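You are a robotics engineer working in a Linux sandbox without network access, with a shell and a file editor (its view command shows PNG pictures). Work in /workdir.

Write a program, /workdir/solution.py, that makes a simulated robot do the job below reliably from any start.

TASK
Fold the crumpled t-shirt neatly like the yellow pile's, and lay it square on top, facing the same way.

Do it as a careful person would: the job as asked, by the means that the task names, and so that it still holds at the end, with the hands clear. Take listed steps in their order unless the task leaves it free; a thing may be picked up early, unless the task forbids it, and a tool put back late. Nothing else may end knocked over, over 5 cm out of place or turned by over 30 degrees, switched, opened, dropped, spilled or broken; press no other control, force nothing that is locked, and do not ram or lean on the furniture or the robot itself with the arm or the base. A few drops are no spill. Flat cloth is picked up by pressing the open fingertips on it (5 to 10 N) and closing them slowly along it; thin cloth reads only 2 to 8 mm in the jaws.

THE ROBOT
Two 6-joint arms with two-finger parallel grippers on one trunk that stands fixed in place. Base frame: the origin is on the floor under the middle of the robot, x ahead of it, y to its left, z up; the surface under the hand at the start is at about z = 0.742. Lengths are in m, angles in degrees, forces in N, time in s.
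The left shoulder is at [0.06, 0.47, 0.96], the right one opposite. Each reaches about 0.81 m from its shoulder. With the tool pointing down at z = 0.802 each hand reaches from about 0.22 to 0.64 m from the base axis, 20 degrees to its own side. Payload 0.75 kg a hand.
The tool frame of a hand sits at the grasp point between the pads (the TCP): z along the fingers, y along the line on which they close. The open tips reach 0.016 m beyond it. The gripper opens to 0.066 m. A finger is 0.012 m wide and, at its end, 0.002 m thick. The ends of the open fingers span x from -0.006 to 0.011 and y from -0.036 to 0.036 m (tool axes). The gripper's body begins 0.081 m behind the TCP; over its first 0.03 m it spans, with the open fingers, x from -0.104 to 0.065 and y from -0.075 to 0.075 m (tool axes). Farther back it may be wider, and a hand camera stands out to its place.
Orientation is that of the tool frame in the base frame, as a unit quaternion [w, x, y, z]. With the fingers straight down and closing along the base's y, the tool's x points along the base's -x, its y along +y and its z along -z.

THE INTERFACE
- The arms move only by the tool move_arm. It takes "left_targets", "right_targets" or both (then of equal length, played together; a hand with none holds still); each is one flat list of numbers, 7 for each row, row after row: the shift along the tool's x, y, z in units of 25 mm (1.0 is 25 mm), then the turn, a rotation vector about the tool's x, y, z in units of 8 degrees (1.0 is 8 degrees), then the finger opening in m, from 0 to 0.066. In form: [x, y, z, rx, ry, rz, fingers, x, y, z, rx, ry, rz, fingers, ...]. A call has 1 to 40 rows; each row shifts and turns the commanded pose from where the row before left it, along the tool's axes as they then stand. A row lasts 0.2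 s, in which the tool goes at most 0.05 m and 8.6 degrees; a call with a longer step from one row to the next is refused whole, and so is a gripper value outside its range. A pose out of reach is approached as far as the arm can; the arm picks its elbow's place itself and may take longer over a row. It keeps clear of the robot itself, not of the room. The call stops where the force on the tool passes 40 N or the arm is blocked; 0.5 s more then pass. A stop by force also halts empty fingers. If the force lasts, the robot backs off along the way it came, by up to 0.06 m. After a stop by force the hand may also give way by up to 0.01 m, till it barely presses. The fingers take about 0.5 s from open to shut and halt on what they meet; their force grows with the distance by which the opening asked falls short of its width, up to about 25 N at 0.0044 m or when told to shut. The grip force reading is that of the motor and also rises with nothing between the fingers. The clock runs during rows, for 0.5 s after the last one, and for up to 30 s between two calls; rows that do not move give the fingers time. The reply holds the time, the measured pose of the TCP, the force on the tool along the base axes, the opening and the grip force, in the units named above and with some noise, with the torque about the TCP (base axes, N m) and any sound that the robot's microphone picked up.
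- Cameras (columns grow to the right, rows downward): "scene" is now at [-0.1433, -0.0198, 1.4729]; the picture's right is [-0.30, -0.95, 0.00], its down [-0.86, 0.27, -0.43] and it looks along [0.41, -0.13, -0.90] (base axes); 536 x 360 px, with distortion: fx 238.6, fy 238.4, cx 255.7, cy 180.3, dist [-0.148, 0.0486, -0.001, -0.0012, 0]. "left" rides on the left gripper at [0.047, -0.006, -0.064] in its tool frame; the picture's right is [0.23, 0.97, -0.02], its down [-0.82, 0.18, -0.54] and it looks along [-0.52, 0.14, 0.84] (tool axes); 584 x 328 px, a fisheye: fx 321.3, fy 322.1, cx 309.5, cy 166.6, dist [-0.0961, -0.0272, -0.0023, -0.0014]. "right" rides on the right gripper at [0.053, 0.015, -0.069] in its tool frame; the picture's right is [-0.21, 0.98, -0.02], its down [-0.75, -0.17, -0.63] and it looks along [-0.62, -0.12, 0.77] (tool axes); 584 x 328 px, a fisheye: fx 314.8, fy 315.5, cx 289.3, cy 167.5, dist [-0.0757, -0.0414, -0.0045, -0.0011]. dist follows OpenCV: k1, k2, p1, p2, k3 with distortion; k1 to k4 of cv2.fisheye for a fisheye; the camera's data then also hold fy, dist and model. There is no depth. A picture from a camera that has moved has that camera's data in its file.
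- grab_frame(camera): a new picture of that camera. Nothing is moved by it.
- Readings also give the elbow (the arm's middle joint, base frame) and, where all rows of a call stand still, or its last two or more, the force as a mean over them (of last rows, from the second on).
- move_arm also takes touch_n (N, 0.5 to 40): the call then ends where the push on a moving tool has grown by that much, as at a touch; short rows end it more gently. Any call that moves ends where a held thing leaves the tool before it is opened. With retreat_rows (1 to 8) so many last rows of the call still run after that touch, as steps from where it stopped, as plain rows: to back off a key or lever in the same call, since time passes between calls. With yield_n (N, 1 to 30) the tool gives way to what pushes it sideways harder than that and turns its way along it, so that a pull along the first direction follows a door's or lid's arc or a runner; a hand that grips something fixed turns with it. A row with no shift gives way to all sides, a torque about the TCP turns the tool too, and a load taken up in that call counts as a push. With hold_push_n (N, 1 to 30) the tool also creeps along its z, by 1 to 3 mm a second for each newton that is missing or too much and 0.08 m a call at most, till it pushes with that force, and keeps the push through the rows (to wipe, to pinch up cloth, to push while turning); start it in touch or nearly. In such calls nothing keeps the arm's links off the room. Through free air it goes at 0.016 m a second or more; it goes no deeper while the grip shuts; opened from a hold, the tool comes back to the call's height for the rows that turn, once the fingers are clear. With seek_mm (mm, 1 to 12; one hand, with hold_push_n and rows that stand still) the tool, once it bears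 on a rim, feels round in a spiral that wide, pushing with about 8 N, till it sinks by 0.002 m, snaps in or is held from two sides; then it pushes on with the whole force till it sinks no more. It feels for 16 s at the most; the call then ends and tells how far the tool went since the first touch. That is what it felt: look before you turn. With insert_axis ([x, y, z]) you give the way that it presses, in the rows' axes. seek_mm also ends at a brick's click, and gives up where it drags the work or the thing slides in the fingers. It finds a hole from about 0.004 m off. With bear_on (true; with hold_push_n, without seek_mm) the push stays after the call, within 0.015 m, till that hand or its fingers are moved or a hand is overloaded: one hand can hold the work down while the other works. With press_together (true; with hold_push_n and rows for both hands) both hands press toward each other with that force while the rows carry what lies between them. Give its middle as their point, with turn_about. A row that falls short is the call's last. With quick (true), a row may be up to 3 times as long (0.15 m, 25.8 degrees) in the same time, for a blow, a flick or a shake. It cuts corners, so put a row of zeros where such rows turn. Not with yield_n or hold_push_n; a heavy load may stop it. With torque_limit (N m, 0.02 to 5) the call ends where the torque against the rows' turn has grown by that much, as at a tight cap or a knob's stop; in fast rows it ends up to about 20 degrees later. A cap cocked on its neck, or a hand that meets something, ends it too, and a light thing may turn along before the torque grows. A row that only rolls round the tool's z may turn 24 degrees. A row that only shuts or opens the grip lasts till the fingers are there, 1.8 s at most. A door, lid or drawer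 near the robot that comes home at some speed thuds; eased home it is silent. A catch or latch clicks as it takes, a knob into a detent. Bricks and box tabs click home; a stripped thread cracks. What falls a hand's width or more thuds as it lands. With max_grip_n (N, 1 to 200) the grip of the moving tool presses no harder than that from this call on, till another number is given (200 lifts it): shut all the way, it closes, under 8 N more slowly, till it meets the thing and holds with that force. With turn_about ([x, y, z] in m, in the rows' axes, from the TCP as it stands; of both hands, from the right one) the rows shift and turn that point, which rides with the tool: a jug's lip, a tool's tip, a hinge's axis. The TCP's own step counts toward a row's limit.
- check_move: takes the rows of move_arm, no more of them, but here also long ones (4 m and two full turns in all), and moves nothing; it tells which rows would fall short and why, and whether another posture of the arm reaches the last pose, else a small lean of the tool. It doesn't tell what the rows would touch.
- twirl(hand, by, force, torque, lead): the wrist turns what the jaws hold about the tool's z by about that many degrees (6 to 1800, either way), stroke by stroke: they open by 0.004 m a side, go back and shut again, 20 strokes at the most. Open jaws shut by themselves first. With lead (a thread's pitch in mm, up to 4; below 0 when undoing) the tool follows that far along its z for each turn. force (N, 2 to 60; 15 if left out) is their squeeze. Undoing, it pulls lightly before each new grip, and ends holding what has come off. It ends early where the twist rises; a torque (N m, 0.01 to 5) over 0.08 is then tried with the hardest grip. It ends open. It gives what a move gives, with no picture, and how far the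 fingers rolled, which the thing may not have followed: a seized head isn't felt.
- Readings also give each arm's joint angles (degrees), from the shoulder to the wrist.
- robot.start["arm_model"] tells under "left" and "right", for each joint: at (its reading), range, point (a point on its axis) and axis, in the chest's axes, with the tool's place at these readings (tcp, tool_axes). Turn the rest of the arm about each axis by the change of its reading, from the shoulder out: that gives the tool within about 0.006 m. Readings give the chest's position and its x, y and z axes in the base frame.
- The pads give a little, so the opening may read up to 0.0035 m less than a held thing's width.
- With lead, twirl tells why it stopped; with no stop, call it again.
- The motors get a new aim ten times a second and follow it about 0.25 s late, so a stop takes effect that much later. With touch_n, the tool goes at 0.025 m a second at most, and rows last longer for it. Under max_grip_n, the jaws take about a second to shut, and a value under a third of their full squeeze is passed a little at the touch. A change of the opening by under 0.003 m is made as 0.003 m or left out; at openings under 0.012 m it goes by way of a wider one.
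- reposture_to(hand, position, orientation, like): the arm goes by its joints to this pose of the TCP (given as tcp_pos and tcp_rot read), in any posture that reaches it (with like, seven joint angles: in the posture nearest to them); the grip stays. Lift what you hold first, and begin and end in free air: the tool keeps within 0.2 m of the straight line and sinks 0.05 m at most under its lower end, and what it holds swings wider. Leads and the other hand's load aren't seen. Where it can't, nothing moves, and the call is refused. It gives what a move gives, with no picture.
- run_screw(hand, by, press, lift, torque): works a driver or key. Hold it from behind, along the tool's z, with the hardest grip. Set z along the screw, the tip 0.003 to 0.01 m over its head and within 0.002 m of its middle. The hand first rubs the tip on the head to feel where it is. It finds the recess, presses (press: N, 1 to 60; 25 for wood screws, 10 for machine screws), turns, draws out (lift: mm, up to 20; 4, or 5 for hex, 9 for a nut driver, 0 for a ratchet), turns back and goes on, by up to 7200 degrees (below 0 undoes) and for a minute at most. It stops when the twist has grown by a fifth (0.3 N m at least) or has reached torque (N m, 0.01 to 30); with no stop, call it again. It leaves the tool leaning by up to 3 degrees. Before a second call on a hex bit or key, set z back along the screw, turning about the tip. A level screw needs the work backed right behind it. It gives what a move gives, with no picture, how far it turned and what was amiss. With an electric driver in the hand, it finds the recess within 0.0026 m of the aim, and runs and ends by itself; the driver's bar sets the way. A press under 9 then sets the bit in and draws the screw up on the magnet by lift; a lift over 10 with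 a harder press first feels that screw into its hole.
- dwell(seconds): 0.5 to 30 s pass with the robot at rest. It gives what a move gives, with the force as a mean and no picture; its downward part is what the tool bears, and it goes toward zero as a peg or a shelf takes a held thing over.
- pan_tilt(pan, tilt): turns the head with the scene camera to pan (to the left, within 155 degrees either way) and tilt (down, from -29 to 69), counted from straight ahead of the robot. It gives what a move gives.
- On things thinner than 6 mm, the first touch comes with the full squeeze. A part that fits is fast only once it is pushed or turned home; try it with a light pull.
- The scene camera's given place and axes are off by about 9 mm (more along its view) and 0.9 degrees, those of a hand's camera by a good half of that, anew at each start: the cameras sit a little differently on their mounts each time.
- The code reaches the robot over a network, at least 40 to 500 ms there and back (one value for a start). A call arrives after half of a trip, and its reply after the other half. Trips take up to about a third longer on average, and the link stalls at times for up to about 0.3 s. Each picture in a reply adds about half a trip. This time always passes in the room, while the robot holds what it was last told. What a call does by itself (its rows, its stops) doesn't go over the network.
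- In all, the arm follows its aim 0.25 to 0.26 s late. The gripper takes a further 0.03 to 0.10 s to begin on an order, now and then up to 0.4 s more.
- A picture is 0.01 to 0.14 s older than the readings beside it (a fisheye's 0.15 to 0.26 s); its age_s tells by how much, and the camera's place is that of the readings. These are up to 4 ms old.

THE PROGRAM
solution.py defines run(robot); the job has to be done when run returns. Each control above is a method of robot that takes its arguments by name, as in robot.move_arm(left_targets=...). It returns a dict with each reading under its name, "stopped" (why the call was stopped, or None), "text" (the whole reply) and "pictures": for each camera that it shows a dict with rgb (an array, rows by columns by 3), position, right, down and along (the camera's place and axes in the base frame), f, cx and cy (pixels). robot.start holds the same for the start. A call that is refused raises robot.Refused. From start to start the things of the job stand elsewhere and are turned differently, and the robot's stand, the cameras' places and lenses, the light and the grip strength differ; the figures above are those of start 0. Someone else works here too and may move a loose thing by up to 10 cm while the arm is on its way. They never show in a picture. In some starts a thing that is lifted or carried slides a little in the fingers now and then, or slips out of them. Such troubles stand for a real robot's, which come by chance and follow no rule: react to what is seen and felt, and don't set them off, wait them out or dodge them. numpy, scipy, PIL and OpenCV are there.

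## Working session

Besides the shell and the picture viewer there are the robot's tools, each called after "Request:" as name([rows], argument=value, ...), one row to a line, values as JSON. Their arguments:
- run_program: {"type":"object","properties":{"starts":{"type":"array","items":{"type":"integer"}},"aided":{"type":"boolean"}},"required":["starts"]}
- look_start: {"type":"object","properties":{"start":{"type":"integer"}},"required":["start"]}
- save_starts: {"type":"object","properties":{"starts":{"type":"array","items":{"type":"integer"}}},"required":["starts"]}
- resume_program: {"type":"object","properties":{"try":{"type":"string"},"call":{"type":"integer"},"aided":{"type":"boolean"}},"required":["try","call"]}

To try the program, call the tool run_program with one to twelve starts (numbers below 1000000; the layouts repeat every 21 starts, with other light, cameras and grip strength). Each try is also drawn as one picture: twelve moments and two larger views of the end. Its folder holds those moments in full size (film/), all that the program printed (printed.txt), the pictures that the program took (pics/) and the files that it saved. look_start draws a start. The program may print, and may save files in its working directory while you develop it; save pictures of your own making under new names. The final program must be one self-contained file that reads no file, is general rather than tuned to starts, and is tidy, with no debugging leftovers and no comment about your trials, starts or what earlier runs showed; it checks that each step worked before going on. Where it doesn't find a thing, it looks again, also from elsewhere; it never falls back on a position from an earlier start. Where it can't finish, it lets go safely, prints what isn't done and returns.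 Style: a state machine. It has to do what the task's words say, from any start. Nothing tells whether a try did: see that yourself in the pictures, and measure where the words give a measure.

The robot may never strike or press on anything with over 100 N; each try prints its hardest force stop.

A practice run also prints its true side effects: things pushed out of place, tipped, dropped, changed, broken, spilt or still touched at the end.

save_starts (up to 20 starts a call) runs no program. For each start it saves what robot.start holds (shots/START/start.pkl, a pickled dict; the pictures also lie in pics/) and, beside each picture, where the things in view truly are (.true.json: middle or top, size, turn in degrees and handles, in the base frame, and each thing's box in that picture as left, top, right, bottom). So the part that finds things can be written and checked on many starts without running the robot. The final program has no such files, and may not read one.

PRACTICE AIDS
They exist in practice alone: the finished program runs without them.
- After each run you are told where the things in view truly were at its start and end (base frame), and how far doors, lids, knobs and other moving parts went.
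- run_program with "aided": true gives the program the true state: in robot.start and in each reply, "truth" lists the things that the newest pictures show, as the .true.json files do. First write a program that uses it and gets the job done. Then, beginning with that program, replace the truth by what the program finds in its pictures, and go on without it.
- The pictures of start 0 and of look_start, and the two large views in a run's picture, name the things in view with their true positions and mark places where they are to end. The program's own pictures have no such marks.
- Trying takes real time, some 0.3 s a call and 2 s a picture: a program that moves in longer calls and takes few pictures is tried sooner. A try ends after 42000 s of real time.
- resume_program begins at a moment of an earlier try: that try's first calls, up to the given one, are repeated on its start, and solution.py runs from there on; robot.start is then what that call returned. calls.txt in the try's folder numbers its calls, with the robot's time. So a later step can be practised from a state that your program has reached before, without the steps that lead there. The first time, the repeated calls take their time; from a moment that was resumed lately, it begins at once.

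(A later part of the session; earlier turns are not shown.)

View /workdir/m1.png

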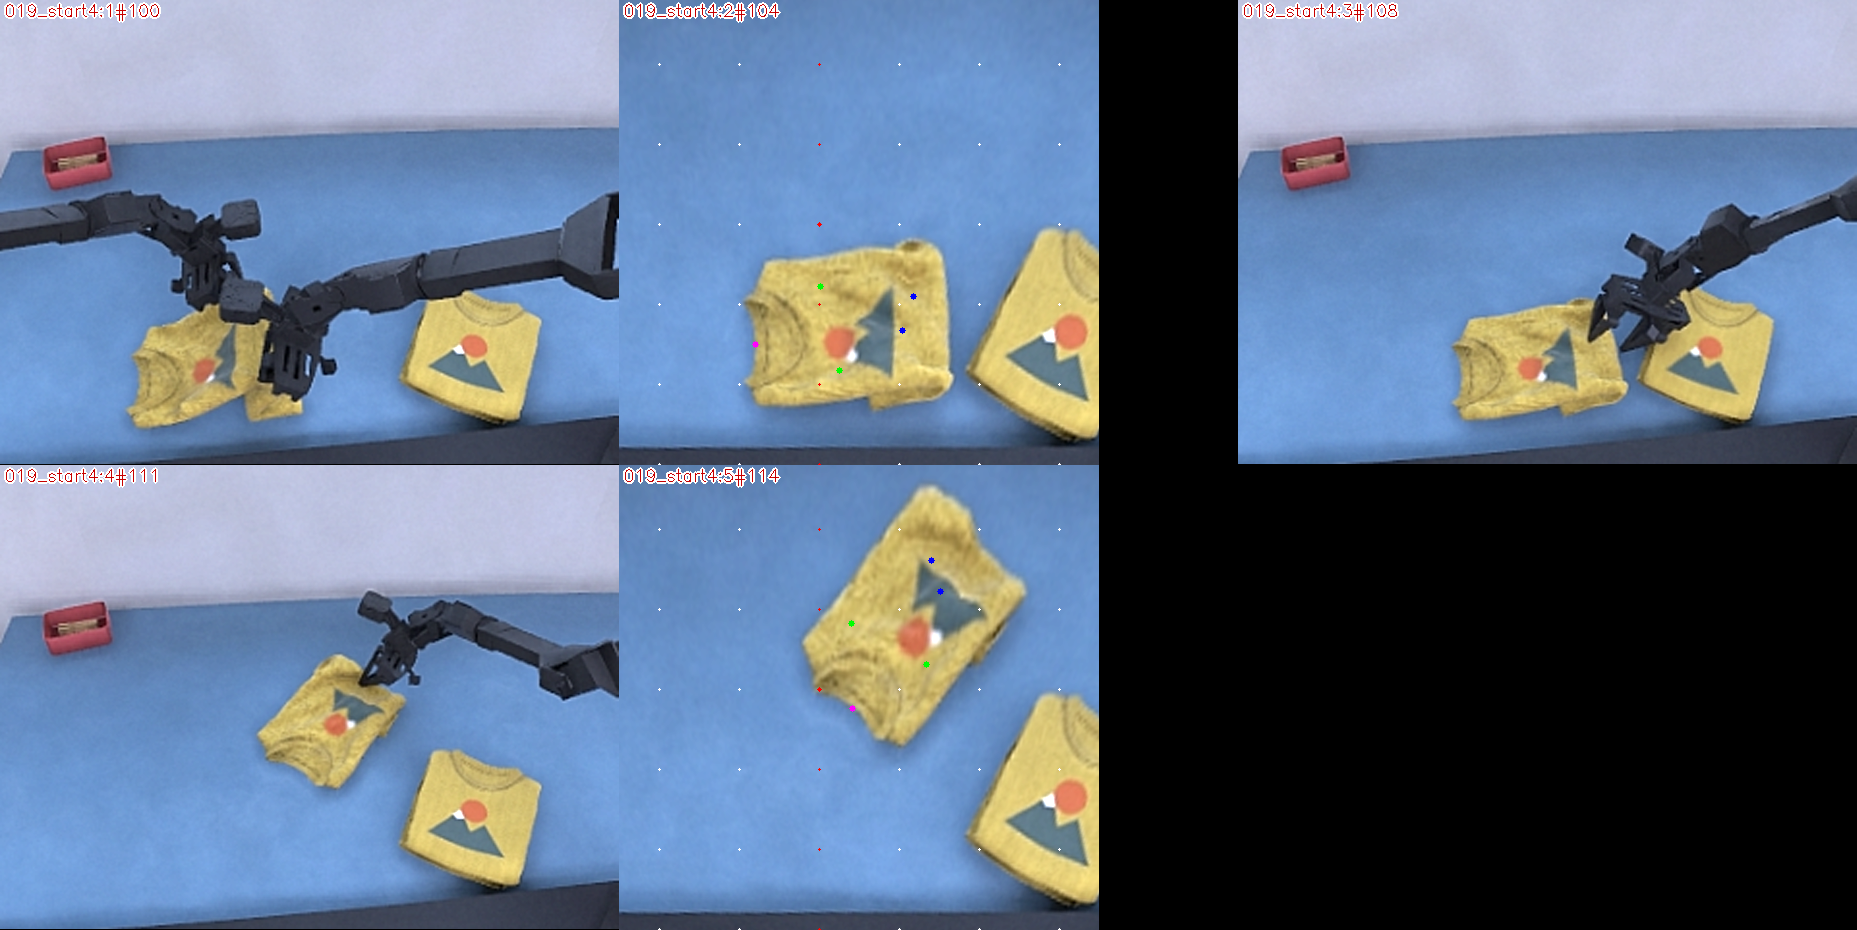

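```bash
cd /workdir && ls && wc -l src/*.py dev/*.py
```

```text
__pycache__
dev
m1.png
m2.png
pics
runs
shots
solution.py
src
start0
   46 src/00_head.py
  168 src/10_arms.py
   72 src/20_camera.py
  260 src/30_cloth.py
  117 src/40_bench.py
   24 dev/all.py
   61 dev/cal_fit.py
   33 dev/cal_model.py
   18 dev/cal_view.py
   26 dev/e1.py
   32 dev/e2.py
   43 dev/e3.py
   25 dev/e4.py
   83 dev/e5.py
   15 dev/e6.py
    7 dev/end.py
   12 dev/env.py
   47 dev/ex.py
   93 dev/lib0.py
   14 dev/mkstate.py
    5 dev/mkvar.py
   20 dev/seq.py
   20 dev/show.py
    7 dev/state.py
   30 dev/t5.py
   12 dev/t6.py
    9 dev/t7.py
    4 dev/t8.py
    1 dev/var.py
   31 dev/viz.py
   52 dev/wrap.py
 1387 total
```

```bash
cd /workdir && cat src/00_head.py src/10_arms.py
```

```text
"""Spread out a crumpled t-shirt, fold it and lay it square on the pile of folded ones."""
import cv2
import numpy as np
from scipy import ndimage
from scipy.optimize import least_squares
from scipy.spatial import cKDTree
from scipy.spatial.transform import Rotation

LEFT, RIGHT = HANDS = ("left", "right")
OTHER = {LEFT: RIGHT, RIGHT: LEFT}
UP = np.array([0.0, 0.0, 1.0])


class Setback(Exception):
    """A step did not work: the job goes on from a fresh look at the table."""


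class Failure(Exception):
    """The job can't be finished."""


def unit(v):
    return np.asarray(v, float) / (np.linalg.norm(v) + 1e-12)


def heading(v):
    return float(np.degrees(np.arctan2(v[1], v[0])))


def direction(angle):
    return np.array([np.cos(np.radians(angle)), np.sin(np.radians(angle))])


def turn2(angle):
    c, s = direction(angle)
    return np.array([[c, -s], [s, c]])


def wrap(angle, period=360.0):
    return (angle + period / 2) % period - period / 2


def at(xy, z):
    return np.array([xy[0], xy[1], z], float)


# ---------------------------------------------------------------- arms

SHOULDER = {LEFT: np.array([0.06, 0.47, 0.96]), RIGHT: np.array([0.06, -0.47, 0.96])}
UPPER_ARM, FOREARM, WRIST_TO_TCP, TIP = 0.3058, 0.30, 0.20, 0.016
LOWEST_UPPER_ARM = np.radians(11)
TIP_IN_TOOL = np.array([0.002, 0.0, TIP])
STAND_EDGE = 0.245      # the fingertips stay ahead of this x when low, clear of the robot's stand
MAX_PITCH = 44          # leaning farther, the hand's body would touch the table
SHUT, WIDE = 0.0, 0.066


def waypoint(xy, z, yaw, pitch, opening, roll=0.0):
    """A place of the fingertips. Yaw heads square to the closing line; the fingers lean that way by pitch, to its left by roll."""
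    return np.array([xy[0], xy[1], z, yaw, pitch, opening, roll], float)


def changed(point, xy=None, z=None, yaw=None, pitch=None, opening=None, roll=None):
    old = (point[:2], *point[2:])
    return waypoint(*(o if n is None else n for o, n in zip(old, (xy, z, yaw, pitch, opening, roll))))


def bearing(hand, xy):
    return heading(np.asarray(xy[:2]) - SHOULDER[hand][:2])


def leaning(toward, angles):
    axis = at(direction(toward - 90), 0)
    return Rotation.from_rotvec(np.multiply.outer(np.radians(angles), axis)).as_matrix()


def tool_axes(yaw, pitch):
    c, s = direction(yaw)
    return leaning(yaw, pitch) @ np.array([[-c, -s, 0], [-s, c, 0], [0, 0, -1]])


def spare_reach(hand, tip, rot):
    wrist = tip - (WRIST_TO_TCP + TIP) * rot[..., 2] - SHOULDER[hand]
    out, up = np.hypot(wrist[..., 0], wrist[..., 1]), wrist[..., 2]
    rise = np.maximum(np.arctan2(up, out), LOWEST_UPPER_ARM)
    beyond_elbow = np.hypot(out - UPPER_ARM * np.cos(rise), up - UPPER_ARM * np.sin(rise))
    return FOREARM - beyond_elbow - 0.014


def tool_pose(hand, point):
    """TCP place and axes for a waypoint; the hand leans outward as far as its reach calls for."""
    tip, rot = point[:3], leaning(point[3] + 90, point[6]) @ tool_axes(point[3], point[4])
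    if spare_reach(hand, tip, rot) < 0:
        out, angles = bearing(hand, tip), np.arange(0.0, 130.0, 2.0)
        spare = spare_reach(hand, tip, leaning(out, angles) @ rot)
        best = int(spare.argmax()) + 1
        rot = leaning(out, np.interp(0, np.maximum.accumulate(spare[:best]), angles[:best])) @ rot
        tip = tip + at(1.3 * min(spare.max(), 0) * direction(out), 0)
    return tip - rot @ TIP_IN_TOOL, rot


def stance(hand, tip, yaw=None, pitch=0.0):
    """The yaw and pitch nearest to those wished that set both fingertips down at a place, or None."""
    out = bearing(hand, tip)
    wish = out if yaw is None else yaw
    if tip[0] < STAND_EDGE:
        return None
    options = []
    pitches = np.arange(-MAX_PITCH, MAX_PITCH + 1.0, 2.0)
    for y in wish + np.arange(-90.0, 91.0, 5.0):
        fits = pitches[spare_reach(hand, tip, tool_axes(y, pitches)) >= 0]
        if len(fits) and abs(y - out) < 160:
            p = fits[np.abs(fits - pitch).argmin()]
            options.append(((y - wish) ** 2 + 3 * (p - pitch) ** 2, y, p))
    return min(options)[1:] if options else None


class Arms:
    """Moves the hands along waypoints given in the base frame."""

    def __init__(self, robot):
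        self.robot, self.reading = robot, robot.start
        self.offset = {hand: np.zeros(2) for hand in HANDS}
        self.sent = {hand: self.read_pose(hand) for hand in HANDS}
        self.goal = {}
        for hand in HANDS:
            tip = self.tip(hand)
            self.goal[hand] = waypoint(tip, tip[2], heading(self.sent[hand][1][:, 1]) - 90, 0, min(self.width(hand), WIDE))

    def read_pose(self, hand):
        w, x, y, z = self.reading[hand + "_tcp_rot"]
        return np.array(self.reading[hand + "_tcp_pos"]), Rotation.from_quat([x, y, z, w]).as_matrix()

    def tip(self, hand):
        pos, rot = self.read_pose(hand)
        return pos + rot @ TIP_IN_TOOL + at(self.offset[hand], 0)

    def width(self, hand):
        return self.reading[hand + "_gripper_width"]

    def force(self, hand):
        return np.array(self.reading[hand + "_ft_force"])

    def holds(self, hand):
        return self.goal[hand][5] == SHUT and 0.0007 < self.width(hand) < 0.03

    def move(self, paths, speed=0.22, smooth=False, **options):
        """Plays the hands' paths together. Returns whether they were followed to the end."""
        spin = 22.0 if options.get("quick") else 7.5
        paths = {hand: np.array([self.goal[hand], *path]) for hand, path in paths.items()}
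        count = len(next(iter(paths.values())))
        pieces = [slice(0, count)] if smooth else [slice(i, i + 2) for i in range(count - 1)]
        steps = []
        for piece in pieces:
            steps += self.sampled({hand: path[piece] for hand, path in paths.items()}, 0.2 * speed, spin)
        return self.play(steps, **options)

    @staticmethod
    def sampled(paths, stride, spin):
        """One waypoint a row for each hand, evenly paced."""
        def along(path, t):
            i = min(int(t), len(path) - 2)
            return changed(path[i] + (t - i) * (path[i + 1] - path[i]), opening=path[i + 1][5])

        last = len(next(iter(paths.values()))) - 1
        fine = np.linspace(0, last, max(4 * last, 24) + 1)
        cost = np.full(len(fine) - 1, 1e-6)
        for hand, path in paths.items():
            places, axes = zip(*(tool_pose(hand, along(path, t)) for t in fine))
            rots = Rotation.from_matrix(np.array(axes))
            cost = np.maximum(cost, np.linalg.norm(np.diff(places, axis=0), axis=1) / stride)
            cost = np.maximum(cost, np.degrees((rots[:-1].inv() * rots[1:]).magnitude()) / spin)
        total = np.r_[0, np.cumsum(cost)]
        times = np.interp(np.linspace(0, total[-1], int(np.ceil(total[-1])) + 1)[1:], total, fine)
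        return [{hand: along(path, t) for hand, path in paths.items()} for t in times]

    def play(self, steps, **options):
        """Sends one row for each step, or more where a step is too long for one."""
        scale = 3 if options.get("quick") else 1
        hands = list(steps[0])
        rows = {hand: [] for hand in hands}
        for step in steps:
            moves = {}
            for hand in hands:
                pos, rot = tool_pose(hand, step[hand])
                moves[hand] = (pos - at(self.offset[hand], 0) - self.sent[hand][0],
                               Rotation.from_matrix(self.sent[hand][1].T @ rot).as_rotvec(degrees=True))
            parts = int(max(max(np.linalg.norm(s) / 0.049, np.linalg.norm(t) / 8.4) for s, t in moves.values()) / scale) + 1
            for hand, (shift, turn) in moves.items():
                for _ in range(parts):
                    pos, rot = self.sent[hand]
                    rows[hand].append([*(rot.T @ shift / parts / 0.025), *(turn / parts / 8), step[hand][5]])
                    self.sent[hand] = pos + shift / parts, rot @ Rotation.from_rotvec(turn / parts, degrees=True).as_matrix()
                self.goal[hand] = step[hand]
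        for first in range(0, len(rows[hands[0]]), 40):
            targets = {hand + "_targets": np.ravel(rows[hand][first:first + 40]).tolist() for hand in hands}
            try:
                self.reading = self.robot.move_arm(**targets, **options)
            except self.robot.Refused as refusal:
                self.resume_from_readings(hands)
                raise Setback(f"a move was refused ({refusal})") from None
            astray = [hand for hand in hands if self.reading["stopped"] or f"{hand} hand out of reach" in self.reading["text"]]
            if astray:
                self.resume_from_readings(hands)
                return False
        return True

    def resume_from_readings(self, hands):
        for hand in hands:
            self.sent[hand] = self.read_pose(hand)
            tip = self.tip(hand)
            self.goal[hand] = changed(self.goal[hand], xy=tip, z=tip[2])
```

```bash
cd /workdir && cat src/20_camera.py src/30_cloth.py
```

```text
# ---------------------------------------------------------------- camera

def project(cam, points):
    """Pixels of base-frame points in the scene camera."""
    q = (np.asarray(points, float) - cam["position"]) @ np.array([cam["right"], cam["down"], cam["along"]]).T
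    k1, k2, p1, p2, k3 = cam["dist"]
    a, b = q[..., 0] / q[..., 2], q[..., 1] / q[..., 2]
    r2 = a * a + b * b
    s = 1 + r2 * (k1 + r2 * (k2 + r2 * k3))
    x = a * s + 2 * p1 * a * b + p2 * (r2 + 2 * a * a)
    y = b * s + p1 * (r2 + 2 * b * b) + 2 * p2 * a * b
    return np.stack([cam["f"] * x + cam["cx"], cam["fy"] * y + cam["cy"]], -1)


def nudged(cam, turn, shift):
    rot = Rotation.from_rotvec(turn).as_matrix()
    return {**cam, "position": cam["position"] + shift, **{k: rot @ cam[k] for k in ("right", "down", "along")}}


def find_fingers(cam, empty_rgb, pos, rot, width):
    """How many pixels the open fingertips lie from where the readings put them, or None."""
    zoom, half, search = 4, 60, 24
    corner = np.round(project(cam, pos)).astype(int) - half
    centre = tuple(float(v) for v in corner + half - 0.5)
    now, before = (cv2.getRectSubPix(np.ascontiguousarray(rgb), (2 * half, 2 * half), centre).astype(np.float32)
                   for rgb in (cam["rgb"], empty_rgb))
    darker = now.sum(2) < 0.7 * before.sum(2)
    if darker.sum() < 100:
        return None
    span = before - 0.9 * np.median(now[darker], 0)
    cover = np.clip((((before - now) * span).sum(2) / ((span * span).sum(2) + 50) - 0.15) / 0.75, 0, 1)
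    cover = cv2.resize(cover.astype(np.float32), None, fx=zoom, fy=zoom)

    def draw(canvas, points):
        uv = (project(cam, pos + points @ rot.T) - corner + 0.5) * zoom - 0.5
        cv2.fillConvexPoly(canvas, cv2.convexHull(np.round(uv * 16).astype(np.int32)), 1, cv2.LINE_8, 4)

    def section(xs, thickness, z, side):
        return np.array([[x, side * (width / 2 + t), z] for x in xs for t in (0, thickness)])

    shape, weight = np.zeros((2,) + cover.shape, np.uint8)
    for side in (1, -1):
        tip, root = section((0.0, 0.005), 0.002, TIP, side), section((-0.014, 0.014), 0.02, -0.03, side)
        draw(shape, np.vstack([tip, root, root - 0.05 * UP]))
        draw(weight, np.vstack([tip, 0.4 * tip + 0.6 * root]))
    weight = cv2.dilate(weight, disc(14))
    x, y, w, h = cv2.boundingRect(weight)
    shape = cv2.GaussianBlur(shape.astype(np.float32), (0, 0), 0.6 * zoom)[y:y + h, x:x + w]
    weight = weight[y:y + h, x:x + w].astype(np.float32)
    x0, y0 = max(x - search * zoom, 0), max(y - search * zoom, 0)
    window = cover[y0:y + h + search * zoom, x0:x + w + search * zoom]
    misfit, _, best, _ = cv2.minMaxLoc(cv2.matchTemplate(window, shape, cv2.TM_SQDIFF, mask=weight))
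    return (np.array(best) + [x0 - x, y0 - y]) / zoom if misfit / weight.sum() < 0.11 else None


def fit_camera(cam, sightings):
    """The camera's true pose and each arm's offset, from sightings (hand, fingertips as read, pixel)."""
    def model(x):
        return nudged(cam, x[:3] * np.radians(0.9), x[3:6] * 0.009), {LEFT: x[6:8] * 0.005, RIGHT: x[8:] * 0.005}

    def misses(x):
        true_cam, offset = model(x)
        return np.array([project(true_cam, tip + at(offset[hand], 0)) - uv for hand, tip, uv in sightings])

    x = least_squares(lambda x: np.r_[misses(x).ravel() / 0.5, x], np.zeros(10), loss="soft_l1", f_scale=2).x
    return *model(x), float(np.median(np.linalg.norm(misses(x), axis=1)))


def disc(radius):
    return cv2.getStructuringElement(cv2.MORPH_ELLIPSE, (2 * radius + 1, 2 * radius + 1))


# ---------------------------------------------------------------- the table from above

CELL = 0.0025
GRID = np.stack(np.meshgrid(np.arange(0.12, 1.0, CELL), np.arange(-0.82, 0.72, CELL), indexing="ij"), -1)


def cells_to_xy(cells):
    """Base-frame places of OpenCV (column, row) points of a top view."""
    return GRID[0, 0] + np.reshape(cells, (-1, 2))[:, ::-1] * CELL


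def filled(polygon):
    cells = np.round((np.asarray(polygon) - GRID[0, 0])[:, ::-1] / CELL).astype(np.int32)
    return cv2.fillPoly(np.zeros(GRID.shape[:2], np.uint8), [cells], 1) > 0


def grown(mask, cells):
    change = cv2.dilate if cells > 0 else cv2.erode
    return change(mask.astype(np.uint8), disc(abs(cells))) > 0


def blobs(mask, least_area):
    """Connected parts, the largest first."""
    labels, count = ndimage.label(mask)
    sizes = np.bincount(labels.ravel(), minlength=count + 1)[1:] * CELL ** 2
    return [labels == i + 1 for i in np.argsort(-sizes) if sizes[i] >= least_area]


def outline_of(mask):
    contours, _ = cv2.findContours(mask.astype(np.uint8), cv2.RETR_EXTERNAL, cv2.CHAIN_APPROX_NONE)
    return cells_to_xy(max(contours, key=len))


def hull_of(points):
    return cv2.convexHull(np.asarray(points, np.float32))[:, 0].astype(float)


def area_of(mask):
    return mask.sum() * CELL ** 2


class TopView:
    """A scene picture redrawn on a level plane, sorted by colour."""

    def __init__(self, cam, z):
        self.cam, self.z = cam, z
        uv = project(cam, np.dstack([GRID, np.full(GRID.shape[:2], z)])).astype(np.float32)
        self.rgb = cv2.GaussianBlur(cv2.remap(cam["rgb"].astype(np.float32), uv[..., 0], uv[..., 1], cv2.INTER_LINEAR), (0, 0), 0.7)
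        r, g, b = np.moveaxis(self.rgb / (self.rgb.sum(2, keepdims=True) + 15), 2, 0)
        mats = blobs(grown(grown((b - r > 0.06) & (self.rgb[..., 2] > 0.7 * np.percentile(self.rgb[..., 2], 60)), -2), 2), 0.03)
        if not mats:
            raise Setback("the table is not in view")
        mat = np.any(mats, axis=0)
        self.table = filled(hull_of(GRID[mat]))
        warm = (r - b > 0.09) & (g - b > 0.055) & grown(self.table, 4)
        if not warm.any():
            raise Setback("no shirt is in view")
        self.red = (r > 1.35 * np.median(r[warm] / g[warm]) * g) & (r - b > 0.09)
        self.yellow = warm & ~self.red
        dim = self.rgb[..., 0] < 0.72 * np.median(self.rgb[warm][:, 0])
        self.dark = dim & ~warm & ~self.red & (b - g < np.median((b - g)[mat]) - 0.035)

    def cloth(self, leave_out=None):
        """Pieces of yellow cloth with their prints, the largest first."""
        yellow = self.yellow if leave_out is None else self.yellow & ~leave_out
        pieces = []
        for blob in blobs(grown(grown(yellow, -2), 2), 0.006):
            inside = filled(hull_of(outline_of(blob)))
            printed = grown(grown((self.red | self.dark) & inside, -2), 3) & inside
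            piece = ndimage.binary_fill_holes(blob | printed | (yellow & grown(blob, 2)))
            pieces.append(blobs(piece, 0)[0])
        return pieces

    def suns(self, within):
        return [GRID[blob].mean(0) for blob in blobs(self.red & within, 0.0003)]

    def seen_at(self, points, z):
        """Where points of height z appear in this view."""
        eye = self.cam["position"]
        return eye[:2] + (np.asarray(points) - eye[:2]) * (eye[2] - self.z) / (eye[2] - z)


# ---------------------------------------------------------------- the pile

# A folded shirt's top in its own frame (toward the collar, to its left), up to scale.
FOLDED_SIZE = np.array([0.220, 0.182])
FOLDED_HALF = [(0.092, 0.0), (0.106, 0.052), (0.096, 0.064), (0.088, 0.089), (-0.10, 0.089), (-0.11, 0.075)]
FOLDED_OUTLINE = np.array(FOLDED_HALF + [(u, -v) for u, v in FOLDED_HALF[:0:-1]])
PRINT_SUN = np.array([-0.004, 0.0])
PRINT_HILLS = np.array([(-0.069, 0.056), (-0.024, 0.028), (-0.024, 0.014), (-0.043, -0.003), (-0.022, -0.02), (-0.069, -0.059)])


def resampled(polygon, spacing):
    closed = np.vstack([polygon, polygon[:1]])
    return np.vstack([np.linspace(a, b, int(np.linalg.norm(b - a) / spacing) + 1, endpoint=False)
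                      for a, b in zip(closed, closed[1:])])


def depth_map(mask):
    """A function that tells how far inside the mask points lie (negative: outside)."""
    inner, outer = (cv2.distanceTransform(m.astype(np.uint8), cv2.DIST_L2, 5) for m in (mask, ~mask))
    depth = np.where(mask, inner - 0.5, 0.5 - outer).astype(float) * CELL
    return lambda points: ndimage.map_coordinates(depth, ((np.atleast_2d(points) - GRID[0, 0]) / CELL).T, order=1, mode="nearest")


class Pile:
    def __init__(self, centre, facing, scale, top):
        self.centre, self.facing, self.scale, self.top = np.asarray(centre), facing, scale, top

    def place(self, points):
        return self.centre + self.scale * np.asarray(points) @ turn2(self.facing).T

    def cover(self, view, table_z):
        """The part of a view that the pile takes up."""
        rim = self.place(FOLDED_OUTLINE)
        return grown(filled(hull_of(np.vstack([view.seen_at(rim, self.top), view.seen_at(rim, table_z)]))), 5)


def find_pile(view):
    """The folded shirt whose print and outline show in a view of its top's plane, or None."""
    pieces = view.cloth()
    if not pieces:
        return None
    cloth = np.any(pieces, axis=0)
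    in_cloth = depth_map(cloth)
    rim, ridge = resampled(FOLDED_OUTLINE, 0.01), resampled(PRINT_HILLS, 0.008)
    outward = np.array([unit(v) for v in np.roll(rim, -1, 0) - np.roll(rim, 1, 0)]) @ turn2(-90).T
    found = []
    for sun in view.suns(cloth):
        hills = blobs(view.dark & grown(cloth, -3) & (np.linalg.norm(GRID - sun, axis=2) < 0.1), 0.0015)
        if not hills:
            continue
        facing = heading(sun - GRID[hills[0]].mean(0))
        in_hills = depth_map(hills[0])
        skyline = outward @ turn2(facing).T @ unit(sun - view.cam["position"][:2]) > 0.15

        def misses(x):
            pile = Pile(x[:2], np.degrees(x[2]), x[3], view.z)
            depth = in_cloth(pile.place(rim))
            return np.r_[np.where(skyline, depth, np.minimum(depth, 0)), in_hills(pile.place(ridge)),
                         4 * (pile.place(PRINT_SUN) - sun)]

        fit = least_squares(misses, [*sun, np.radians(facing), 1.0], loss="cauchy", f_scale=0.003, x_scale=[1, 1, 10, 10])
        misfit = np.minimum(np.abs(fit.fun), 0.01).mean()
        if misfit < 0.003 and 0.85 < fit.x[3] < 1.15:
            found.append((misfit, Pile(fit.x[:2], float(np.degrees(fit.x[2])), fit.x[3], view.z)))
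    return min(found, key=lambda f: f[0])[1] if found else None


# ---------------------------------------------------------------- the loose shirt

# A flat t-shirt in its own frame (from the hem to the collar, to its side), up to scale and shear.
SHIRT_LENGTH = 0.41
HEM, ARMPIT, CUFF, SHOULDER_SEAM = (0.0, 0.145), (0.215, 0.145), (0.255, 0.225), (0.365, 0.135)
SHIRT_HALF = [HEM, ARMPIT, (0.205, 0.18), CUFF, (0.32, 0.18), SHOULDER_SEAM, (0.395, 0.065), (SHIRT_LENGTH, 0.052)]
SHIRT_OUTLINE = resampled(np.array(SHIRT_HALF + [(0.398, 0.0)] + [(u, -v) for u, v in SHIRT_HALF[::-1]]), 0.025)
SHIRT_MIDDLE, SHIRT_SUN, SHIRT_AREA = np.array([0.205, 0.0]), np.array([0.299, 0.0]), 0.128
RAYS = np.array([direction(a) for a in np.arange(0, 360, 4)])


def radii(starts, ends):
    """How far each ray from the origin goes until it has crossed the last of these segments."""
    edge = ends - starts
    cross = np.outer(RAYS[:, 0], edge[:, 1]) - np.outer(RAYS[:, 1], edge[:, 0]) + 1e-12
    reach = (starts[:, 0] * edge[:, 1] - starts[:, 1] * edge[:, 0]) / cross
    share = (np.outer(RAYS[:, 1], starts[:, 0]) - np.outer(RAYS[:, 0], starts[:, 1])) / cross
    return np.where((share >= -1e-6) & (share <= 1 + 1e-6), reach, 0).max(1)


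def past_crease(points, crease):
    return (np.asarray(points) - SHIRT_MIDDLE) @ direction(np.degrees(crease[0])) - crease[1]


def creased(points, crease):
    """Shirt points about its middle, with all that lies past a crease (angle, distance) turned over."""
    over = np.maximum(past_crease(points, crease), 0)
    return np.asarray(points) - SHIRT_MIDDLE - 2 * np.multiply.outer(over, direction(np.degrees(crease[0])))


def creased_edges(crease):
    """The segments that bound a shirt with one crease."""
    past = past_crease(SHIRT_OUTLINE, crease)
    cuts = np.flatnonzero(past * np.roll(past, -1) < 0)
    share = (past[cuts] / (past[cuts] - np.roll(past, -1)[cuts]))[:, None]
    on_crease = SHIRT_OUTLINE[cuts] * (1 - share) + np.roll(SHIRT_OUTLINE, -1, 0)[cuts] * share
    loop, chord = creased(np.insert(SHIRT_OUTLINE, cuts + 1, on_crease, axis=0), crease), on_crease - SHIRT_MIDDLE
    return np.vstack([loop, chord]), np.vstack([np.roll(loop, -1, 0), np.roll(chord, -1, 0)])


def profile_centre(starts, ends):
    centre = starts.mean(0)
    for _ in range(3):
        r = radii(starts - centre, ends - centre)
        centre = centre + 2 / 3 * (r ** 3) @ RAYS / (r ** 2).sum()
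    return centre


def crease_library():
    creases = [(0.0, 1.0)] + [(a, d) for a in np.radians(np.arange(0, 360, 10)) for d in np.arange(0.008, 0.21, 0.016)]
    library = []
    for crease in creases:
        starts, ends = creased_edges(crease)
        centre = profile_centre(starts, ends)
        library.append((crease, centre, radii(starts - centre, ends - centre)))
    return library


class Lie:
    """One reading of how the shirt lies: its place, turn, stretch and shear, and one crease."""

    def __init__(self, x):
        self.x, self.crease, self.cost = x, x[6:8], 0.0
        self.axes = turn2(np.degrees(x[2])) @ np.array([[1 + x[3], x[5]], [x[5], 1 + x[4]]])

    def place(self, points):
        return self.x[:2] + creased(points, self.crease) @ self.axes.T

    def clearance(self, point):
        """How far a point of the shirt lies from the layer across the crease (negative: overlapped)."""
        twin = np.asarray(point) - 2 * past_crease(point, self.crease) * direction(np.degrees(self.crease[0]))
        return -cv2.pointPolygonTest(SHIRT_OUTLINE.astype(np.float32), tuple(float(v) for v in twin), True)


def read_lies(outline, sun, library):
    """Readings of the shirt's outline (and of its print's sun, if seen), the best first."""
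    rim = outline[::3]
    centre = profile_centre(rim, np.roll(rim, -1, 0))
    seen = radii(rim - centre, np.roll(rim, -1, 0) - centre)
    profiles = np.array([profile for _, _, profile in library])
    suns = np.array([creased(SHIRT_SUN, crease) - middle for crease, middle, _ in library])
    shrink = np.clip(seen.mean() / profiles.mean(1), 0.92, 1.02)[:, None]
    step = 360 / len(RAYS)
    rough = np.array([np.abs(np.roll(seen, -k) - shrink * profiles).mean(1) for k in range(len(RAYS))])
    if sun is not None:
        rough += 0.08 * np.array([np.linalg.norm(centre + suns @ turn2(k * step).T - sun, axis=1) for k in range(len(RAYS))])

    def misses(x):
        lie = Lie(x)
        starts, ends = (x[:2] - centre + p @ lie.axes.T for p in creased_edges(lie.crease))
        print_miss = np.zeros(2) if sun is None else (lie.place(SHIRT_SUN) - sun) / 0.008
        return np.r_[(radii(starts, ends) - seen) / 0.006, np.tile(print_miss, 3), np.tile((x[3:6] + [0.01, 0.02, 0]) / 0.045, 4)]

    def guess(turn, entry):
        crease, middle, _ = library[entry]
        return Lie(np.array([*(centre - turn2(turn * step) @ middle), np.radians(turn * step), -0.02, -0.02, 0, *crease]))

    marks = np.array([HEM, CUFF, np.multiply(HEM, [1, -1]), np.multiply(CUFF, [1, -1])])
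    guesses = [guess(int(rough[:, 0].argmin()), 0)]
    for index in np.argsort(rough, axis=None)[:600]:
        new = guess(*np.unravel_index(index, rough.shape))
        if len(guesses) < 14 and all(np.abs(new.place(marks) - old.place(marks)).max() > 0.07 for old in guesses):
            guesses.append(new)
    lies = []
    for first in guesses:
        fit = least_squares(misses, first.x, loss="soft_l1", x_scale=[1, 1, 5, 5, 5, 5, 8, 1], max_nfev=20, ftol=1e-3)
        lies.append(Lie(fit.x))
        lies[-1].cost = fit.cost
    return sorted(lies, key=lambda lie: lie.cost)
```

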